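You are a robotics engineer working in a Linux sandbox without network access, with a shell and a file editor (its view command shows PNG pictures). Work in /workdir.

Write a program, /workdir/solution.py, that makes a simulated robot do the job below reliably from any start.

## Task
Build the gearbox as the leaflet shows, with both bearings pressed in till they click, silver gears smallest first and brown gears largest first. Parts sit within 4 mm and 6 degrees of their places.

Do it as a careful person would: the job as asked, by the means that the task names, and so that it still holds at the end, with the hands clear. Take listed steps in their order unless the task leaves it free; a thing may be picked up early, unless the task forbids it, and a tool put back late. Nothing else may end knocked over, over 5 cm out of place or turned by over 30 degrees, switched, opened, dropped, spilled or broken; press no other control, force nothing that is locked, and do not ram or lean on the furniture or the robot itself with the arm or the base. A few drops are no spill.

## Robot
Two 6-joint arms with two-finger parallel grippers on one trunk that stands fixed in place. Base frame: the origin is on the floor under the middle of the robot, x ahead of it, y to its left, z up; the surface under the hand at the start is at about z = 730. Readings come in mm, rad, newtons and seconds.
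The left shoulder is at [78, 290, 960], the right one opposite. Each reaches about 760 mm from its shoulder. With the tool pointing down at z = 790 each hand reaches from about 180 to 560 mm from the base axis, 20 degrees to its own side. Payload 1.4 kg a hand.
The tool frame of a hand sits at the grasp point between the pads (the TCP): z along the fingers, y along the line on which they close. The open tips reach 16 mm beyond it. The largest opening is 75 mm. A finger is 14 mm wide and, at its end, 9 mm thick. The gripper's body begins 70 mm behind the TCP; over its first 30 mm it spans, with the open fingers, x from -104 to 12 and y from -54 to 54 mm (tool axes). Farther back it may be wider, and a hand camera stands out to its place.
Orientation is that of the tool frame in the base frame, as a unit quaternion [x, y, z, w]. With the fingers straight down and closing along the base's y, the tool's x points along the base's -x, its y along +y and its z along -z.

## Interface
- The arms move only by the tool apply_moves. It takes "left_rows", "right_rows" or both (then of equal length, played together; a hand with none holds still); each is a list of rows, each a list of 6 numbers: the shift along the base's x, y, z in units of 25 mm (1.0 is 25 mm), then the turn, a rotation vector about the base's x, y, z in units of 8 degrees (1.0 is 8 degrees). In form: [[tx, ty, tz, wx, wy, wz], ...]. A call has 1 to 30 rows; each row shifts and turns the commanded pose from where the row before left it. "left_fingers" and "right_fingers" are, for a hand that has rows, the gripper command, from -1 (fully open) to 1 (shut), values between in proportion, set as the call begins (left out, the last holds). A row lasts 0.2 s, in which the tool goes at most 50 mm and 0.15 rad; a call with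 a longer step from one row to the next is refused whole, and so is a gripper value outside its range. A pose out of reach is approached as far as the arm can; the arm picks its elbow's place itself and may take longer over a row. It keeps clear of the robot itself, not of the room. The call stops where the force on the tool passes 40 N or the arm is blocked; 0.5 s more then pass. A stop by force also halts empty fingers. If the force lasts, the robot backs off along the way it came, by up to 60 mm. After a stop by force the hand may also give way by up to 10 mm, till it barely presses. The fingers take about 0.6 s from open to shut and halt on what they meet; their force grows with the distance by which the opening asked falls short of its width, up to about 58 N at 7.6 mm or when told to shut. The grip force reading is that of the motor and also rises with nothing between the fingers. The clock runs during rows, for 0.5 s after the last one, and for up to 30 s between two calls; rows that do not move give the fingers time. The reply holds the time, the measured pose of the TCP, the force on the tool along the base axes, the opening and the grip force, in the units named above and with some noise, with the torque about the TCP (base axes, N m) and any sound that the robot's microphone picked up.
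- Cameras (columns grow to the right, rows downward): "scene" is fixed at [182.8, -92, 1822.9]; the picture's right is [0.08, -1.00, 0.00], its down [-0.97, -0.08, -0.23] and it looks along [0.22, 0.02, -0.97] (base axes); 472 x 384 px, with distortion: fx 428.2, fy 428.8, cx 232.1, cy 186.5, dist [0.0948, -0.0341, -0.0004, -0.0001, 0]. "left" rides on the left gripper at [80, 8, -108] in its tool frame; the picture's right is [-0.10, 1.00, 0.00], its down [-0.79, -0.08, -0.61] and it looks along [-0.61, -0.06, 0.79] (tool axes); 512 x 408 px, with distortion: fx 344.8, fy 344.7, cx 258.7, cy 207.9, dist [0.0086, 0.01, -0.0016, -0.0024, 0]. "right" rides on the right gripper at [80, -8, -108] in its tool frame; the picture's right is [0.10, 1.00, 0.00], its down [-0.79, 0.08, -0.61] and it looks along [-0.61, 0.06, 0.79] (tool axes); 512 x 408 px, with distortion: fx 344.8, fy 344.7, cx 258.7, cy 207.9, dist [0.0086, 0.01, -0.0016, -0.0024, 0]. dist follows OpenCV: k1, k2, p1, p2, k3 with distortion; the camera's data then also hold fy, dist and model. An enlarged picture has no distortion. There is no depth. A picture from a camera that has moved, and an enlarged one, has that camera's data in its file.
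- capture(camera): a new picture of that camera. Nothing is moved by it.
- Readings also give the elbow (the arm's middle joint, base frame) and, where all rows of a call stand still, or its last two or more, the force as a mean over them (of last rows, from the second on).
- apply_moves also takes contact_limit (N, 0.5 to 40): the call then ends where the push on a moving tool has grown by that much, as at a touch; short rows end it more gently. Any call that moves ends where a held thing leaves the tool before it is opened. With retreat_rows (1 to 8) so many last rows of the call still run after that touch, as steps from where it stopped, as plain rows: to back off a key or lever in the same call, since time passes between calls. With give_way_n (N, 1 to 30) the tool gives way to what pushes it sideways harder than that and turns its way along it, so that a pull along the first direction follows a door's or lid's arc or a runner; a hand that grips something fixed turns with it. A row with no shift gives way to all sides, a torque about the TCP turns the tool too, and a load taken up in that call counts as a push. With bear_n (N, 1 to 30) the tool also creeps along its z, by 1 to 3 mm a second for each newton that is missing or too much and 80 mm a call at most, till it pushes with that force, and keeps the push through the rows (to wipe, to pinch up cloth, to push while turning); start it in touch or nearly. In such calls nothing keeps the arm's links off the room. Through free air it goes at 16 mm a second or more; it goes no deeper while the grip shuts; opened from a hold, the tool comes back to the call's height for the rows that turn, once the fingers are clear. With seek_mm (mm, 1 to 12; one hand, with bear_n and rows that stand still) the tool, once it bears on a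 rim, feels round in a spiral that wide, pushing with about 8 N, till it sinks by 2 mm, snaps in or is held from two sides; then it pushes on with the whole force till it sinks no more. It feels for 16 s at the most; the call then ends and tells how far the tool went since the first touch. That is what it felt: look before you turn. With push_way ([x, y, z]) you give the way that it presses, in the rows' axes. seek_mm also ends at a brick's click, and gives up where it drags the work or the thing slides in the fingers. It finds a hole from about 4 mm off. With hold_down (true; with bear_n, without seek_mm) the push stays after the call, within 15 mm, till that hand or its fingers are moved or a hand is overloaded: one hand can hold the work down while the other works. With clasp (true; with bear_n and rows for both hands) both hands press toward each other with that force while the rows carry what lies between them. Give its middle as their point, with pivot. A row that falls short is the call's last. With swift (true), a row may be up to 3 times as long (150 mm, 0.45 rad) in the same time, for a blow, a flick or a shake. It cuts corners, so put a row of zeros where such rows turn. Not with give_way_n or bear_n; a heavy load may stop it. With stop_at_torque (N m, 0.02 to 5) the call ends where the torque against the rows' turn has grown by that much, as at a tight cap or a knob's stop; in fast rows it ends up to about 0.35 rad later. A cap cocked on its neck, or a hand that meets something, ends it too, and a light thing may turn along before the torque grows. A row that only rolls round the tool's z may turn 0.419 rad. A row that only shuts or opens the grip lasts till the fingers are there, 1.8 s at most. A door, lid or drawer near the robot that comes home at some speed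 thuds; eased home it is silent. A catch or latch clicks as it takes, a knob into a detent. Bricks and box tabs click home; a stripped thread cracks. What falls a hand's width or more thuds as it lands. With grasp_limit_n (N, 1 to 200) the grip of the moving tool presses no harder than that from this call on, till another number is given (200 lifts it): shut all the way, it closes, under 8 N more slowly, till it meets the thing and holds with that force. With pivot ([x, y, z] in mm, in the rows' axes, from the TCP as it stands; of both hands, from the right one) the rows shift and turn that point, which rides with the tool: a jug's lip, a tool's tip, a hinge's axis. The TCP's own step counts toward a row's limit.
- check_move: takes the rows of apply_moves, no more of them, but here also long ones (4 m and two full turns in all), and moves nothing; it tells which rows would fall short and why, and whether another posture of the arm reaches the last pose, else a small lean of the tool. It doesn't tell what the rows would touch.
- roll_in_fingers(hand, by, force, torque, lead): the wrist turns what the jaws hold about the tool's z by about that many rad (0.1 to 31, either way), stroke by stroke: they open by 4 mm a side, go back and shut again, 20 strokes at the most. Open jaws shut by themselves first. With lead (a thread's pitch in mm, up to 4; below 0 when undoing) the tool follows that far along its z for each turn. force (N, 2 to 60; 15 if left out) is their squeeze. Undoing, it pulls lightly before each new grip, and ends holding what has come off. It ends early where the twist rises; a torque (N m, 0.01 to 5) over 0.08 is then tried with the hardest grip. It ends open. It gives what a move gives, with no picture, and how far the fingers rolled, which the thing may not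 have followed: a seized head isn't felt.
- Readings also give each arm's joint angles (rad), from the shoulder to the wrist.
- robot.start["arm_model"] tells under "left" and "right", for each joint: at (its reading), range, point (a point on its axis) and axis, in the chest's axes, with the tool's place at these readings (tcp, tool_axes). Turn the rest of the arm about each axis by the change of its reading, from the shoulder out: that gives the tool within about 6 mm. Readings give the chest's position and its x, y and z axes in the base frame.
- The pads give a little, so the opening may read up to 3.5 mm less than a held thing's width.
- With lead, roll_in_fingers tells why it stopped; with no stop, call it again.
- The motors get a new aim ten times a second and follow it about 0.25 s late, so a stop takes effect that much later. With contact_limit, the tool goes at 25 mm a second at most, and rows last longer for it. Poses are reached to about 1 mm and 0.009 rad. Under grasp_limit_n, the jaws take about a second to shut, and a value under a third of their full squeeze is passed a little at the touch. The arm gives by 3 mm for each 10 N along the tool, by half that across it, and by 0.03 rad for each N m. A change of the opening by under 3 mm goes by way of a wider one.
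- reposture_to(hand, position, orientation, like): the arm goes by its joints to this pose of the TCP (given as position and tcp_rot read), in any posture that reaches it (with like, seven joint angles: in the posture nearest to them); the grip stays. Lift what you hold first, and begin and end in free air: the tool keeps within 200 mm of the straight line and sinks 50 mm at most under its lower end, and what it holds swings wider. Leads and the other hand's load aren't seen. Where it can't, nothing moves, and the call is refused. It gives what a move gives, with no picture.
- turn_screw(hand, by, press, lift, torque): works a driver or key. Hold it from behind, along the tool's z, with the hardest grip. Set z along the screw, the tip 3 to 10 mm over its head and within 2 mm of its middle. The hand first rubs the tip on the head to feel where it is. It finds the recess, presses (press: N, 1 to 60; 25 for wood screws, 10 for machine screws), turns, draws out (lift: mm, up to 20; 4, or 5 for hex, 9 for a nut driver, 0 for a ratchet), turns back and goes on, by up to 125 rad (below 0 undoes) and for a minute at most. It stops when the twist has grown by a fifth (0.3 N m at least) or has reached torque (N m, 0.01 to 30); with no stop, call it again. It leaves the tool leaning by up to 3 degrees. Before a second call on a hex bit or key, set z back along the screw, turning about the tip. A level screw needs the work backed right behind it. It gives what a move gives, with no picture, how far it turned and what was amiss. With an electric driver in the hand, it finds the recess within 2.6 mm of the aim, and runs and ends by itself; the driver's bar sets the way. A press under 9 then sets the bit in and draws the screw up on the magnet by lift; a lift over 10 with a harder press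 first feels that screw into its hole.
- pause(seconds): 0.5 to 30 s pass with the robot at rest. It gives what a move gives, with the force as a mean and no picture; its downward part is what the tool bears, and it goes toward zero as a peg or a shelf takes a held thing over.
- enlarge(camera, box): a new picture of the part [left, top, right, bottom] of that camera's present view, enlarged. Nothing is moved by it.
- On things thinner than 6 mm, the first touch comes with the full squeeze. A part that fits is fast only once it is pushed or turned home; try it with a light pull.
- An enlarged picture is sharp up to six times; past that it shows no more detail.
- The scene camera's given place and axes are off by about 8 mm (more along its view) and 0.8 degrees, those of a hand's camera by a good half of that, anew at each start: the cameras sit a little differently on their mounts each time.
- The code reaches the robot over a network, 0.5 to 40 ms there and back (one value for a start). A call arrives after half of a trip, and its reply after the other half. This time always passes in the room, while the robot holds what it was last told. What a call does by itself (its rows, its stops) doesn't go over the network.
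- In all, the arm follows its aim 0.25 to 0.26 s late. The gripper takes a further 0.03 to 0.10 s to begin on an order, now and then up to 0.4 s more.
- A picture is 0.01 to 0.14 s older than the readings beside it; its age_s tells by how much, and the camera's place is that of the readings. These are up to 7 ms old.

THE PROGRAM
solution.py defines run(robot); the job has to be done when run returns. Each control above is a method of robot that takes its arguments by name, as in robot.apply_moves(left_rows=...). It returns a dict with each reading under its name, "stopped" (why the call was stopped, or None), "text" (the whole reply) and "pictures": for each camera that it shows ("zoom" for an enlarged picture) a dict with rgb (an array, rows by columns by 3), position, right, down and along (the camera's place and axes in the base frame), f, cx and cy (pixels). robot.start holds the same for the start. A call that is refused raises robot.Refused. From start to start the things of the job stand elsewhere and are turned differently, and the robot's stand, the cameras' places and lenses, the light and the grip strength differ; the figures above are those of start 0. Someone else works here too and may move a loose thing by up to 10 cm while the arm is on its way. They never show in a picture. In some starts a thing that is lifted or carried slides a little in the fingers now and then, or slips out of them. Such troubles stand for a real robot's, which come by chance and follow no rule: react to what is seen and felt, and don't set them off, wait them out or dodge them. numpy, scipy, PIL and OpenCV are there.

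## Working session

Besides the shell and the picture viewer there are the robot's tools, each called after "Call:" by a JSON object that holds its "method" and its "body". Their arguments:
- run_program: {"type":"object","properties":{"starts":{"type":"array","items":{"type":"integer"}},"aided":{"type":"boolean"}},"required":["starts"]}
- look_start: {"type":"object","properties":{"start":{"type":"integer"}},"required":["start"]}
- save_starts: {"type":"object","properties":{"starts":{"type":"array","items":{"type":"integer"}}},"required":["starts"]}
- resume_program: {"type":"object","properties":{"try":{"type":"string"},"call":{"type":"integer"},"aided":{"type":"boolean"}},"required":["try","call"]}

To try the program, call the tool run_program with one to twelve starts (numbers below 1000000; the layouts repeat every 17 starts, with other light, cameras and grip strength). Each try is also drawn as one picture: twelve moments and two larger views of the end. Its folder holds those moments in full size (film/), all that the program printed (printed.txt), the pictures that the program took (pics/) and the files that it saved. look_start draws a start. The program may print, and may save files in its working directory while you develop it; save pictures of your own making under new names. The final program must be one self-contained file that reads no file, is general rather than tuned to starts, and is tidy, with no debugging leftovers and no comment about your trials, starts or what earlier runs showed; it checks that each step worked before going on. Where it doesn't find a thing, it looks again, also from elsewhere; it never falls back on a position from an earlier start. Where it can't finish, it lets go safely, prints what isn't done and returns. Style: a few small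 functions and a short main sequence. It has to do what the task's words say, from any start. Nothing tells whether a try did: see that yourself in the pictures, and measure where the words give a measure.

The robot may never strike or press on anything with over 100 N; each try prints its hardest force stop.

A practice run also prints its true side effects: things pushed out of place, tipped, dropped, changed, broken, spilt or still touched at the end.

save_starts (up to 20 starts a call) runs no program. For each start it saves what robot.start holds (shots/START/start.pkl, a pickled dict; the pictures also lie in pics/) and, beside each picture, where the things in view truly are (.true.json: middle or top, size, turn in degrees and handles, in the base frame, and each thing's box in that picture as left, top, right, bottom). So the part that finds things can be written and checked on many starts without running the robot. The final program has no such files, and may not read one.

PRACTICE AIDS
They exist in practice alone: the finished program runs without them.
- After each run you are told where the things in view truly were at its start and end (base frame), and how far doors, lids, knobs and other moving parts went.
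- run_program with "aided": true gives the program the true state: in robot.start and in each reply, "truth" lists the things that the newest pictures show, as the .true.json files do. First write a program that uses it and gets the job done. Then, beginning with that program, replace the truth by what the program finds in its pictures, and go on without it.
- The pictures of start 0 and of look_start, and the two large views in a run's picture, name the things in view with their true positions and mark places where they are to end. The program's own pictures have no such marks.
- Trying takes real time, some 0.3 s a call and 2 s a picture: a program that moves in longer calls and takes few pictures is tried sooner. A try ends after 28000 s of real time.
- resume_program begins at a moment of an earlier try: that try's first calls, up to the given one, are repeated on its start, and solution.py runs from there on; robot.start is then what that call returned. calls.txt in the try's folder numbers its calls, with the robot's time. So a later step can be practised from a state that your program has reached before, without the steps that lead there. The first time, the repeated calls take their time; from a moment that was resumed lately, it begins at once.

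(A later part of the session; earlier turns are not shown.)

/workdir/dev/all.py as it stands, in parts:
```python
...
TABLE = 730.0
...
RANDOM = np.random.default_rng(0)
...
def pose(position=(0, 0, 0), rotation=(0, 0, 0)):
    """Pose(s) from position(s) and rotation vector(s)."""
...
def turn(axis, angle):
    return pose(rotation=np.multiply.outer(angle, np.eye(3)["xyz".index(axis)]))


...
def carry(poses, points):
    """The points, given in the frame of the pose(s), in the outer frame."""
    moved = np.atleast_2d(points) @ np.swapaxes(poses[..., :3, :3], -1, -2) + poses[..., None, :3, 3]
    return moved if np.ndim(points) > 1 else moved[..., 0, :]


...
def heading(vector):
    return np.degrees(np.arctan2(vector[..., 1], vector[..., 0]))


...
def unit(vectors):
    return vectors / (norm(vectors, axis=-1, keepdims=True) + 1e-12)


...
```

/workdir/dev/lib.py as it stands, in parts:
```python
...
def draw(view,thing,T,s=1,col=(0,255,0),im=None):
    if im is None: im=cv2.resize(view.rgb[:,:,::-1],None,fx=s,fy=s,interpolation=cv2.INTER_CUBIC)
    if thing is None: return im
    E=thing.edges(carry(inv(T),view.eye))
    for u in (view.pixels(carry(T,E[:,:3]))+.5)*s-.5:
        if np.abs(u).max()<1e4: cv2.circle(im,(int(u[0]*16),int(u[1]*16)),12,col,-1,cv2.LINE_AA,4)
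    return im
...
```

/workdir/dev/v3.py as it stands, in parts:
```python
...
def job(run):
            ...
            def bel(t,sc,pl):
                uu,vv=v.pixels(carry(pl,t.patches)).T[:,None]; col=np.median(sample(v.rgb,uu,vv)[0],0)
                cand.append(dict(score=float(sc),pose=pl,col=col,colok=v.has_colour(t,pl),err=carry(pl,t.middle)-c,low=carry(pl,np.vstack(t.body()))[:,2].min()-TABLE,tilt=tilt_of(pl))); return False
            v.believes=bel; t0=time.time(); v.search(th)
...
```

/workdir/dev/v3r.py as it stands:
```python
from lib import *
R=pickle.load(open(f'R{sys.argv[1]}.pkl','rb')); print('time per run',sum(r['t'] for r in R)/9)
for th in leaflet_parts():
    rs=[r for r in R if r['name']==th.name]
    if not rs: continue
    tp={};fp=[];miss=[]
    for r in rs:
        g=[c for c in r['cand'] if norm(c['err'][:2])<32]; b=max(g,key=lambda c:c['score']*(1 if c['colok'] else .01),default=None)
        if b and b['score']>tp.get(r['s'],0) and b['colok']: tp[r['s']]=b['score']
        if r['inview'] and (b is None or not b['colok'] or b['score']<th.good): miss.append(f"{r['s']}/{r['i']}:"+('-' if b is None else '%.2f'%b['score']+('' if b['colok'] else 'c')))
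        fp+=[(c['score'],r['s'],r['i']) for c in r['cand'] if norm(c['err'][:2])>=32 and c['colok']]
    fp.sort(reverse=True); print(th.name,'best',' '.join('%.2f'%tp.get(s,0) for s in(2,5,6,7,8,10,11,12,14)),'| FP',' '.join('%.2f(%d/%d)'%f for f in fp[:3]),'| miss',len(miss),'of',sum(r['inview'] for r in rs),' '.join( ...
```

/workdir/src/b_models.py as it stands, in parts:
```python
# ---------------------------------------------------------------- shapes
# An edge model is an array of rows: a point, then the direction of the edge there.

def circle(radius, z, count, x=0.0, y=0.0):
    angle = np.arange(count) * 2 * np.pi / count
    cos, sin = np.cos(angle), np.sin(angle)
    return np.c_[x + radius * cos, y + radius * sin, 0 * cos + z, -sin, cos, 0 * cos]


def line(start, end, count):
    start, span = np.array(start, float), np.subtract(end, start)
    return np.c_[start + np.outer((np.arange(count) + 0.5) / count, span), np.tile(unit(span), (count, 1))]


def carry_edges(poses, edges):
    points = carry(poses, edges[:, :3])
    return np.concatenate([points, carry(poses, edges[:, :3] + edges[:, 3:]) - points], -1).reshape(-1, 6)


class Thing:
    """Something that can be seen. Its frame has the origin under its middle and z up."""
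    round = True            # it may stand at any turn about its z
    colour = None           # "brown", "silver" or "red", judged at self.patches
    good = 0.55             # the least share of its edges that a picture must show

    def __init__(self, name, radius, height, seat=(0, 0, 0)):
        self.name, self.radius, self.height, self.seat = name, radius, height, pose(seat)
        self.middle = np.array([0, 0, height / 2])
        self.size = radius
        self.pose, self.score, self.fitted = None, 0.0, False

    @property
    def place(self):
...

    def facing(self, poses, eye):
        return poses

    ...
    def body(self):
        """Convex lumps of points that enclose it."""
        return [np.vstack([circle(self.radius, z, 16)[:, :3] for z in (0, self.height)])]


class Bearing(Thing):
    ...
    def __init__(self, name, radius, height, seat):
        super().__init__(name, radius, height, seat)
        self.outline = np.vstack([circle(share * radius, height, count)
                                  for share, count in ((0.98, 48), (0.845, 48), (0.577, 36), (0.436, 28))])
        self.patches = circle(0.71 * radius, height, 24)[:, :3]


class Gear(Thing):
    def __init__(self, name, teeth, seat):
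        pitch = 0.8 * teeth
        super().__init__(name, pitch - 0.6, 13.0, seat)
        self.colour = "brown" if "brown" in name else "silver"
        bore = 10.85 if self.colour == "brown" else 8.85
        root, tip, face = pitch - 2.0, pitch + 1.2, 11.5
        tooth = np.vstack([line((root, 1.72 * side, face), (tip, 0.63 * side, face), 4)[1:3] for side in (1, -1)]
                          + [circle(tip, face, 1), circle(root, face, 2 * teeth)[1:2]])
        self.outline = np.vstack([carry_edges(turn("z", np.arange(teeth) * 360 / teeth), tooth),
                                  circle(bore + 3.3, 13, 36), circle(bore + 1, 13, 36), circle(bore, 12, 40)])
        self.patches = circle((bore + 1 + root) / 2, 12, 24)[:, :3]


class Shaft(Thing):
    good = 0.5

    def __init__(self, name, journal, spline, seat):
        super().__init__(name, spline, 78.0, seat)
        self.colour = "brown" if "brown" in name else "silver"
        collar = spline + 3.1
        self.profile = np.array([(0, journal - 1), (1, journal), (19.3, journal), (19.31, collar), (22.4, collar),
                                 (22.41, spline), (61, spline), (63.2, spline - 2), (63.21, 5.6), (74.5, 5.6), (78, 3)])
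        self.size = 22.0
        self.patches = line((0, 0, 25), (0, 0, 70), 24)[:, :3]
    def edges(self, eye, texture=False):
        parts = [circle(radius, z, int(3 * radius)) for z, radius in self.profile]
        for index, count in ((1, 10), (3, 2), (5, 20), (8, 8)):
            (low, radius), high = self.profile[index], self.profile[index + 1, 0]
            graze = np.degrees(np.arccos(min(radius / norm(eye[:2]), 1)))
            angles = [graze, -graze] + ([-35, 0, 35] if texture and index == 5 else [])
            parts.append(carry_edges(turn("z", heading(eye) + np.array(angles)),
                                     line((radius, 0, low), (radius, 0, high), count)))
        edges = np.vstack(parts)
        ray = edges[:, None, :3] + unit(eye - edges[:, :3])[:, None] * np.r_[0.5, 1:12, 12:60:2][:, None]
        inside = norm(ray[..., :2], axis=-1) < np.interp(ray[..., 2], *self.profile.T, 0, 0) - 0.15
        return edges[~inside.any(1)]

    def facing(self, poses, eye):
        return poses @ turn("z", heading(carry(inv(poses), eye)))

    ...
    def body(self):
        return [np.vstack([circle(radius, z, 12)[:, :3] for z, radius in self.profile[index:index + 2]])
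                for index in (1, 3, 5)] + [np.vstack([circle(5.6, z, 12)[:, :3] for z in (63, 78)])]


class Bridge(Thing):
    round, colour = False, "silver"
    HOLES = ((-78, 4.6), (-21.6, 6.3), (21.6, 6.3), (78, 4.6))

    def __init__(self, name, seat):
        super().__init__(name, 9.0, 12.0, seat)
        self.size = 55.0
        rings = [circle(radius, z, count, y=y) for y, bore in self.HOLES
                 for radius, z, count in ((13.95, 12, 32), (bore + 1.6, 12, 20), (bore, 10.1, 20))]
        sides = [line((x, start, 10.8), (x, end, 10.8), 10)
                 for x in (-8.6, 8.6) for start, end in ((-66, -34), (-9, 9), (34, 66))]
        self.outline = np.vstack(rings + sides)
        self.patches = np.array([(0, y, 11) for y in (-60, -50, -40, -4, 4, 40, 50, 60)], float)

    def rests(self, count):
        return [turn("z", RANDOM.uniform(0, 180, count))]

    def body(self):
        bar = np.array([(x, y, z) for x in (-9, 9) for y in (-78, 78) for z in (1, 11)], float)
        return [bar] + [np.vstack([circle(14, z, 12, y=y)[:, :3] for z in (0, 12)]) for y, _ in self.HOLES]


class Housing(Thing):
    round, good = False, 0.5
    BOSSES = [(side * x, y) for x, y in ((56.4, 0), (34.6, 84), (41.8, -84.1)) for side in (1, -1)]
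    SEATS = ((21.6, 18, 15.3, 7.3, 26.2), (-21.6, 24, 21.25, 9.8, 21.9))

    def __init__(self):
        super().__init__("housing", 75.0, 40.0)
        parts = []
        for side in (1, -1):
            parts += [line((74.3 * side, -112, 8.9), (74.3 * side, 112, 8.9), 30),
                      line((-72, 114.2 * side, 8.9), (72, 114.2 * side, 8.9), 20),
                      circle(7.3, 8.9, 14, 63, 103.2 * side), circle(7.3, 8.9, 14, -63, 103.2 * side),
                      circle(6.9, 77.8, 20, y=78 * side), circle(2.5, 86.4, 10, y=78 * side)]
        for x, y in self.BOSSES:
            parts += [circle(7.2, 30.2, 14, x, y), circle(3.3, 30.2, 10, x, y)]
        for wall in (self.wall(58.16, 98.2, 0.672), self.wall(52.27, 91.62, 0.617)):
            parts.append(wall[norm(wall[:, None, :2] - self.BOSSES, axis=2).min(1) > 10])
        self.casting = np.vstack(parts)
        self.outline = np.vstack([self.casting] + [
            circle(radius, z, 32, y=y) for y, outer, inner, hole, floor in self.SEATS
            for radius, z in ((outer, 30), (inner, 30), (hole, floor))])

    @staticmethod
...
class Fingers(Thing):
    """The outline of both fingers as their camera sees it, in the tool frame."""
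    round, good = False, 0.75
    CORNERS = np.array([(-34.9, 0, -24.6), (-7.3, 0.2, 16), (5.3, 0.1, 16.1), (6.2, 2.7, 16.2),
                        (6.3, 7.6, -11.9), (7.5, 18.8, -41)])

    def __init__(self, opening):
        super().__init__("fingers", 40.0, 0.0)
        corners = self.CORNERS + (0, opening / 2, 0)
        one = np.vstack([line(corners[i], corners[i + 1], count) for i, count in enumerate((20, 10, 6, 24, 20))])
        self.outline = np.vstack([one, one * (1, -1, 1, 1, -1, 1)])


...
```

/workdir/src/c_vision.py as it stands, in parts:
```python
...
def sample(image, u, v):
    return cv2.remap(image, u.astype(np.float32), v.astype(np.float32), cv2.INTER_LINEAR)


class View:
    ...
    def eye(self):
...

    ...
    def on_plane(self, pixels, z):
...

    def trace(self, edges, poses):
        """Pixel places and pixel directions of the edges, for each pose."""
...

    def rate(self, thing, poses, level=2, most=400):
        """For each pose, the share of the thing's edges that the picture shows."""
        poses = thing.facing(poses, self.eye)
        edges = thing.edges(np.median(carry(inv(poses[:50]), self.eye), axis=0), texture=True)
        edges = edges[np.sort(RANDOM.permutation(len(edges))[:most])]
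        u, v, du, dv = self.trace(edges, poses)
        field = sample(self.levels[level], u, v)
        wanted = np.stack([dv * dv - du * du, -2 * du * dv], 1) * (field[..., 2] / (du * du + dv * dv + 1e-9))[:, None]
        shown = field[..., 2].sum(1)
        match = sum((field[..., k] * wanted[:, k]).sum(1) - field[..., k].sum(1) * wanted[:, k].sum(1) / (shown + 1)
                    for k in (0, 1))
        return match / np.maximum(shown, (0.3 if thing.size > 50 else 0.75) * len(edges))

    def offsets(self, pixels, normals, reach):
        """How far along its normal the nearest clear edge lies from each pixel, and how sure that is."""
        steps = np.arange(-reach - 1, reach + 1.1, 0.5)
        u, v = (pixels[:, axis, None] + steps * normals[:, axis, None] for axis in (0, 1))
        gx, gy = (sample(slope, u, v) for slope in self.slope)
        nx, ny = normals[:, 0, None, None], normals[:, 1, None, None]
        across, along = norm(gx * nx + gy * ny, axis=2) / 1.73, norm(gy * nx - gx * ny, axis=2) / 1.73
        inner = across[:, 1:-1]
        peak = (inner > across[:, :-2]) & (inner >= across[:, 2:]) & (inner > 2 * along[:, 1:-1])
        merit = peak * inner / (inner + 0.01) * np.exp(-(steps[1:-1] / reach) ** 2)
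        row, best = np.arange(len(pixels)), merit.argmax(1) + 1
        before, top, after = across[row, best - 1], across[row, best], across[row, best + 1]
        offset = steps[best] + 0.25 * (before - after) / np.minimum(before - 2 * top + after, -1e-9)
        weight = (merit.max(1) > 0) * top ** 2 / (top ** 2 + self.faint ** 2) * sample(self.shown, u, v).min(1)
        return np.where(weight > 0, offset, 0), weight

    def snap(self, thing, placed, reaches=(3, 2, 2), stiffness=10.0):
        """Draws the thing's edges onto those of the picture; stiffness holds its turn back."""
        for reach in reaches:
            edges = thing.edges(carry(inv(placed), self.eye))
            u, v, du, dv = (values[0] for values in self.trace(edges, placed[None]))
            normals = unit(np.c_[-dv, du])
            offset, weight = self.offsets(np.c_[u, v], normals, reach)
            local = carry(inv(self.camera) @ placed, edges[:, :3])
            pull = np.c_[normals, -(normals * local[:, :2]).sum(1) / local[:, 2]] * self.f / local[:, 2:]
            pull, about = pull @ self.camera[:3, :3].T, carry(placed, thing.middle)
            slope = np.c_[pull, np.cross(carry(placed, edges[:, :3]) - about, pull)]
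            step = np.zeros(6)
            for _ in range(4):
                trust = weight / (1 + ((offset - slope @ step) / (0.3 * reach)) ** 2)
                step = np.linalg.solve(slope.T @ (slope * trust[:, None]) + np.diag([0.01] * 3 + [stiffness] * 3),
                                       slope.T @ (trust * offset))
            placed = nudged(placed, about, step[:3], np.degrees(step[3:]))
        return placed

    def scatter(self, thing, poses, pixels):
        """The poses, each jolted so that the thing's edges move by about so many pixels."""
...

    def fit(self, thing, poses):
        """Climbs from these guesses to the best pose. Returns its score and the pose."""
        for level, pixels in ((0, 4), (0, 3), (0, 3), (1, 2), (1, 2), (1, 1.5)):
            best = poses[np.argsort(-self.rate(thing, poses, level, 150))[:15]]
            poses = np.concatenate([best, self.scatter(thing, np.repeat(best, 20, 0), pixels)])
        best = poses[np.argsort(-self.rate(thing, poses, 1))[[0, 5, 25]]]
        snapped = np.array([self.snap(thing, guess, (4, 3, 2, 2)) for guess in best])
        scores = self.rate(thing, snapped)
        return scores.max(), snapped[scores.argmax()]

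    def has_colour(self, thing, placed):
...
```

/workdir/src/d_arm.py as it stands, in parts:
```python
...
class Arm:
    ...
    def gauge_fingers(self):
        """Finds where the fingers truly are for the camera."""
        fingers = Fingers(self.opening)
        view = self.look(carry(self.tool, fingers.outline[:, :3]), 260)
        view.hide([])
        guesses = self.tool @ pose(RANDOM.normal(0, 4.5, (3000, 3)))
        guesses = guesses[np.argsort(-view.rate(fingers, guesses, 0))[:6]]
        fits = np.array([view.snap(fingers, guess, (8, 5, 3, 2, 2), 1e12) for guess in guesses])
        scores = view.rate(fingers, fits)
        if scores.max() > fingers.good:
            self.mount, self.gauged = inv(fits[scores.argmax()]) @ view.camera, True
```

View /workdir/dev/t.png

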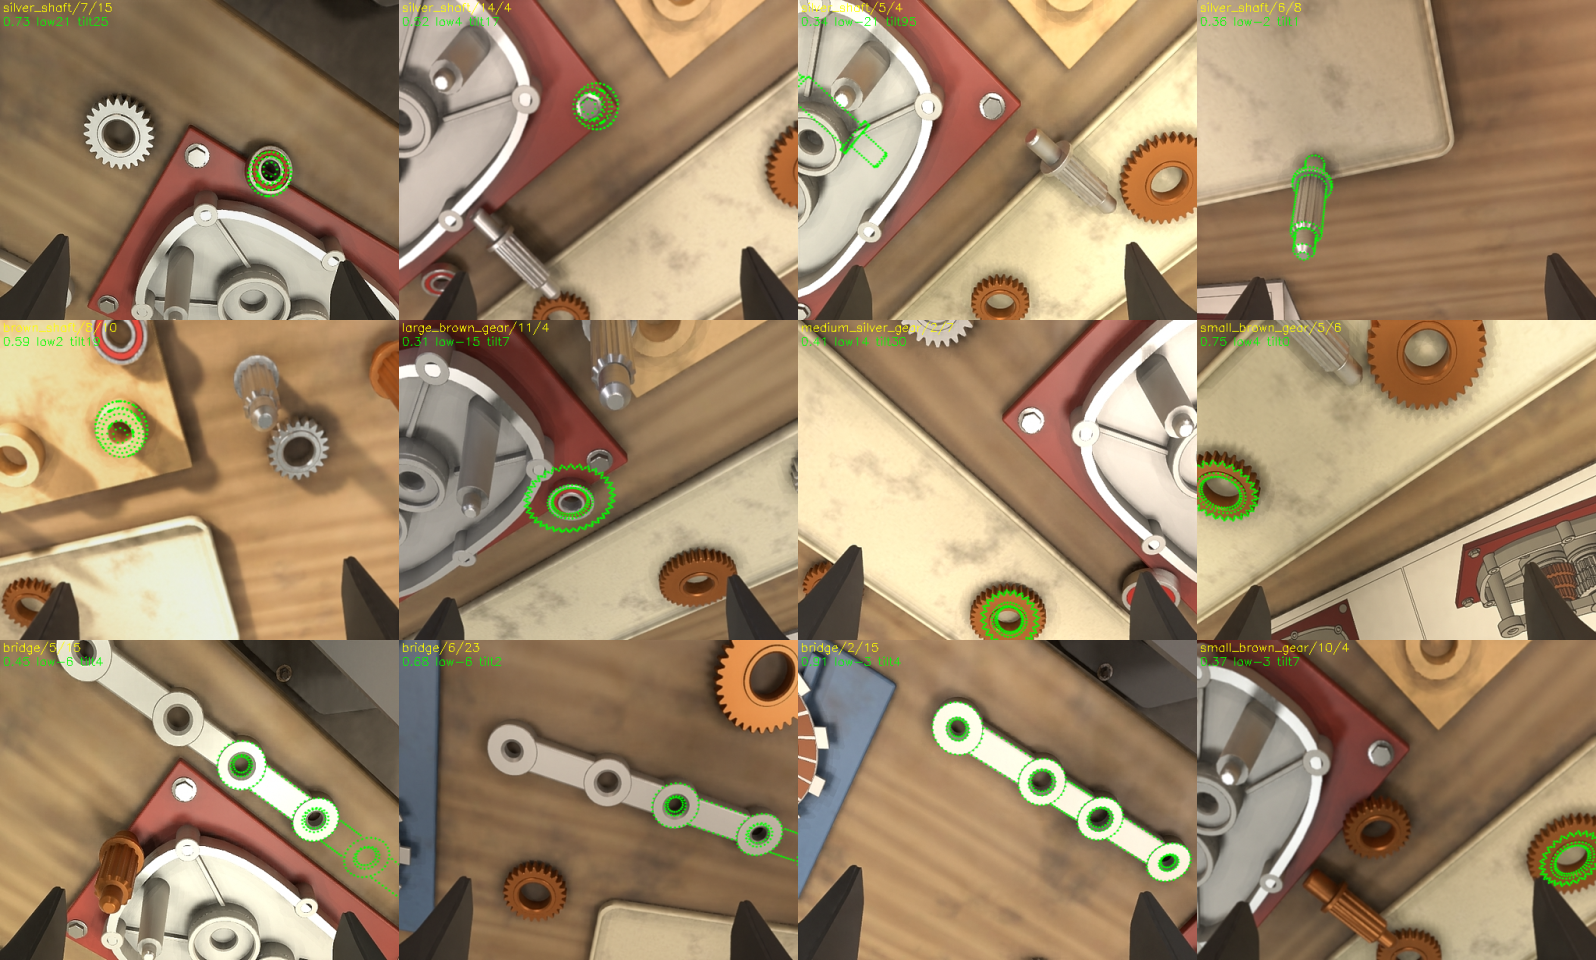

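```bash
cd /workdir; python3 - <<'E'
s=open('src/b_models.py').read()
s=s.replace('''# An edge model is an array of rows: a point, then the direction of the edge there.
''','''# An edge is a row of a point and the edge's direction there. A thing's edges come in two
# groups, and a picture has to show both for the thing to count as seen.
''')
s=s.replace('''        self.outline = np.vstack([circle(share * radius, height, count)
                                  for share, count in ((0.98, 48), (0.845, 48), (0.577, 36), (0.436, 28))])
''','''        self.outline = [np.vstack([circle(share * radius, height, 40) for share in shares])
                        for shares in ((0.98, 0.577), (0.845, 0.436))]
''')
s=s.replace('''        self.outline = np.vstack([carry_edges(turn("z", np.arange(teeth) * 360 / teeth), tooth),
                                  circle(bore + 3.3, 13, 36), circle(bore + 1, 13, 36), circle(bore, 12, 40)])
''','''        self.outline = [carry_edges(turn("z", np.arange(teeth) * 360 / teeth), tooth),
                        np.vstack([circle(bore + 3.3, 13, 36), circle(bore + 1, 13, 36), circle(bore, 12, 40)])]
''')
a=s.index("        parts = [circle(radius, z, int(3 * radius))"); b=s.index("    def facing(self, poses, eye):\n        return poses @")
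s=s[:a]+'''        rings, flanks = [circle(radius, z, int(3 * radius)) for z, radius in self.profile], []
        for index, count in ((1, 10), (3, 2), (5, 20), (8, 8)):
            (low, radius), high = self.profile[index], self.profile[index + 1, 0]
            graze = np.degrees(np.arccos(min(radius / norm(eye[:2]), 1)))
            angles = [graze, -graze] + ([-40, -13, 13, 40] if texture and index == 5 else [])
            flanks.append(carry_edges(turn("z", heading(eye) + np.array(angles)),
                                      line((radius, 0, low), (radius, 0, high), count)))
        return [self.unhidden(np.vstack(group), eye) for group in (rings, flanks)]

    def unhidden(self, edges, eye):
        ray = edges[:, None, :3] + unit(eye - edges[:, :3])[:, None] * np.r_[0.5, 1:12, 12:60:2][:, None]
        inside = norm(ray[..., :2], axis=-1) < np.interp(ray[..., 2], *self.profile.T, 0, 0) - 0.15
        return edges[~inside.any(1)]

'''+s[b:]
s=s.replace('''        self.outline = np.vstack(rings + sides)
''','''        edges = np.vstack(rings + sides)
        self.outline = [edges[edges[:, 1] < 0], edges[edges[:, 1] > 0]]
''')
s=s.replace('''        self.casting = np.vstack(parts)
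        self.outline = np.vstack([self.casting] + [
            circle(radius, z, 32, y=y) for y, outer, inner, hole, floor in self.SEATS
            for radius, z in ((outer, 30), (inner, 30), (hole, floor))])
''','''        self.outline = [np.vstack(parts + [circle(radius, 30, 40, y=y) for y, radius in ((21.6, 18), (-21.6, 24))])]
''').replace("    SEATS = ((21.6, 18, 15.3, 7.3, 26.2), (-21.6, 24, 21.25, 9.8, 21.9))\n","")
s=s.replace("self.outline = np.vstack([one, one * (1, -1, 1, 1, -1, 1)])","self.outline = [one, one * (1, -1, 1, 1, -1, 1)]")
s=s.replace("    good = 0.55             # the least share of its edges that a picture must show\n","    good = 0.55             # the least score that counts as seen\n    shown = 0.75            # the share of it that a picture should hold\n    steepest = 0.3          # the least cosine between its z and the line of sight\n")
s=s.replace("class Shaft(Thing):\n    good = 0.5\n","class Shaft(Thing):\n    good, steepest = 0.45, -1\n")
s=s.replace('round, good = False, 0.5\n','round, good, shown = False, 0.5, 0.3\n').replace('round, colour = False, "silver"','round, colour, shown = False, "silver", 0.6').replace("round, good = False, 0.75","round, good, steepest = False, 0.7, -1")
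open('src/b_models.py','w').write(s)
s=open('src/c_vision.py').read()
a=s.index("    def rate(self"); b=s.index("    def offsets")
s=s[:a]+'''    def rate(self, thing, poses, level=2, most=400):
        """For each pose, how well the picture shows the thing's edges there, from 0 to 1."""
        poses = thing.facing(poses, self.eye)
        eyes = np.einsum("nij,ni->nj", poses[:, :3, :3], self.eye - poses[:, :3, 3])
        groups = thing.edges(np.median(eyes[:50], axis=0), texture=True)
        product = 1.0 * (unit(eyes)[:, 2] > thing.steepest)
        for edges in groups:
            edges = edges[RANDOM.permutation(len(edges))[:most // len(groups)]]
            u, v, du, dv = self.trace(edges, poses)
            field = sample(self.levels[level], u, v)
            match = (field[..., 0] * (dv * dv - du * du) - field[..., 1] * 2 * du * dv) / (du * du + dv * dv + 1e-9)
            product *= np.maximum(match.sum(1) / np.maximum(field[..., 2].sum(1), thing.shown * len(edges)), 0.01)
        return product ** (1 / len(groups))

'''+s[b:]
s=s.replace("edges = thing.edges(carry(inv(placed), self.eye))","edges = np.vstack(thing.edges(carry(inv(placed), self.eye)))")
a=s.index("    def fit(self")
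s=s[:a]+'''    def climb(self, thing, poses, rounds):
        """Lets each guess climb to a better score, and thins them out from round to round."""
        for level, pixels, brood, keep in rounds:
            family = self.scatter(thing, np.repeat(poses, brood, 0), pixels)
            family[::brood] = poses
            scores = self.rate(thing, family, level, 100 + 50 * level).reshape(-1, brood)
            poses = family[np.arange(len(poses)) * brood + scores.argmax(1)][np.argsort(-scores.max(1))[:keep]]
        return poses

    def fit(self, thing, poses):
        """The best pose near these guesses, with its score first."""
        poses = poses[np.argsort(-self.rate(thing, poses, 0, 100))[:30]]
        poses = self.climb(thing, poses, ((0, 4, 20, 20), (1, 3, 25, 12), (1, 2, 40, 8), (1, 1.5, 40, 4)))
        poses = np.array([self.snap(thing, guess, (4, 3, 2, 2)) for guess in poses])
        scores = self.rate(thing, poses)
        return scores.max(), poses[scores.argmax()]

    def colour_share(self, thing, poses):
        """For each pose, the share of the thing's face that has the thing's colour."""
        if thing.colour is None:
            return np.ones(len(poses))
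        u, v = np.moveaxis(self.pixels(carry(poses, thing.patches)), -1, 0)
        red, green, blue = np.moveaxis(sample(self.rgb, u, v).astype(np.float32) + 1, -1, 0)
        brown = (blue < 0.36 * red) & (green < 0.72 * red) & (green > 1.3 * blue)
        is_red = (green < 0.62 * red) & (green < 1.35 * blue + 8)
        shown = sample(self.shown, u, v)
        right = {"brown": brown, "red": is_red, "silver": ~brown & ~is_red}[thing.colour]
        return (right * shown).sum(1) / (shown.sum(1) + 0.5)

    def believes(self, thing, score, placed):
        return score > thing.good and self.colour_share(thing, placed[None])[0] > 0.5

    def search(self, thing, count=16000):
        """Likely poses of the thing at rest anywhere in the picture, the best first, each with its score."""
        busy = np.argwhere(cv2.GaussianBlur(self.field[..., 2], (0, 0), 9) * self.shown > 0.2)[:, ::-1]
        found = []
        for rests in thing.rests(count) if len(busy) else []:
            middle = carry(rests, thing.middle)
            z = TABLE + middle[:, 2] + RANDOM.normal(3, 5, len(rests))
            spots = self.on_plane(RANDOM.choice(busy, len(rests)) + RANDOM.random((len(rests), 2)), z)
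            poses = pose(spots - middle) @ rests
            poses = poses[self.colour_share(thing, poses) > 0.3]
            if not len(poses):
                continue
            poses = apart(thing, poses[np.argsort(-self.rate(thing, poses, 0, 60))], 5)[:120]
            poses = self.climb(thing, poses, ((0, 6, 20, 60), (0, 5, 25, 30), (0, 4, 30, 20), (1, 3, 30, 12)))
            for guess in apart(thing, poses, 20)[:2]:
                score, placed = self.fit(thing, self.scatter(thing, np.repeat(guess[None], 100, 0), 3))
                lowest = carry(placed, np.vstack(thing.body()))[:, 2].min() - TABLE
                if -25 < lowest < 35 and self.believes(thing, score + 0.1, placed):
                    found.append((score, placed))
        return sorted(found, key=lambda result: -result[0])


def apart(thing, poses, step):
    """The first of the poses in each square of this size."""
    squares = np.floor(carry(poses, thing.middle)[:, :2] / step) @ (1, 1e4)
    return poses[np.sort(np.unique(squares, return_index=True)[1])]


'''
open('src/c_vision.py','w').write(s)
s=open('src/d_arm.py').read()
s=s.replace("fingers.outline[:, :3]","np.vstack(fingers.outline)[:, :3]")
open('src/d_arm.py','w').write(s)
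s=open('dev/lib.py').read()
s=s.replace("E=thing.edges(carry(inv(T),view.eye))","E=np.vstack(thing.edges(carry(inv(T),view.eye)))")
open('dev/lib.py','w').write(s)
s=open('dev/v3.py').read()
s=s.replace("score=float(sc)","score=float(sc)-.1").replace("v.has_colour(t,pl)","v.colour_share(t,pl[None])[0]>.5")
open('dev/v3.py','w').write(s)
s=open('dev/v3r.py').read()
s=s.replace("<32","<40").replace(">=32",">=40").replace("b['score']<th.good","b['score']<th.good-.1")
open('dev/v3r.py','w').write(s)
E
cd dev; time python3 v3.py 260; python3 v3r.py 260
```

```text
time per run 29.686883158153957
small bearing best 0.00 0.99 0.98 0.99 0.96 0.96 0.96 0.98 0.97 | FP 0.58(11/15) 0.56(6/15) 0.55(10/15) | miss 1 of 10 11/2:-
large bearing best 0.00 1.00 0.90 0.99 0.99 0.99 0.97 0.99 0.99 | FP 0.57(14/6) 0.54(14/8) 0.48(11/17) | miss 0 of 7 
silver shaft best 0.00 0.44 0.57 0.68 0.61 0.54 0.57 0.46 0.00 | FP 0.89(5/12) 0.85(8/15) 0.82(7/12) | miss 5 of 11 12/2:- 14/4:- 14/17:- 5/10:- 8/10:-
brown shaft best 0.00 0.60 0.61 0.60 0.00 0.31 0.50 0.66 0.62 | FP 0.51(12/4) 0.48(10/17) 0.42(10/10) | miss 2 of 10 10/4:0.31 8/10:-
large brown gear best 0.58 0.76 0.78 0.92 0.61 0.68 0.00 0.78 0.73 | FP 0.51(12/10) 0.49(10/19) 0.49(10/6) | miss 2 of 7 11/4:- 11/6:0.00c
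small silver gear best 0.00 0.90 0.00 0.00 0.00 0.00 0.87 0.00 0.85 | FP 0.57(5/25) 0.52(12/12) 0.52(12/12) | miss 6 of 9 12/6:- 12/19:- 6/19:- 7/4:- 7/6:- 8/10:-
medium brown gear best 0.00 0.81 0.76 0.82 0.80 0.82 0.00 0.74 0.90 | FP 0.58(6/23) 0.57(14/8) 0.56(12/19) | miss 0 of 7 
medium silver gear best 0.77 0.91 0.00 0.91 0.00 0.93 0.86 0.00 0.59 | FP 0.51(5/19) 0.51(12/25) 0.50(2/11) | miss 5 of 10 12/21:- 2/7:- 6/4:- 6/17:- 8/21:-
small brown gear best 0.00 0.76 0.77 0.83 0.68 0.00 0.66 0.72 0.82 | FP 0.54(11/12) 0.50(10/19) 0.46(10/19) | miss 2 of 9 10/4:- 2/9:-
large silver gear best 0.00 0.82 0.00 0.00 0.93 0.00 0.00 0.91 0.93 | FP 0.51(12/2) 0.50(2/9) 0.49(12/21) | miss 6 of 9 10/19:- 11/10:- 5/23:- 6/4:- 6/6:- 7/6:-
bridge best 0.94 0.93 0.93 0.90 0.90 0.84 0.89 0.84 0.83 | FP 0.55(12/6) 0.53(6/6) 0.53(14/6) | miss 0 of 9 
real	2m23.917s
user	4m24.207s
sys	0m8.869s
```

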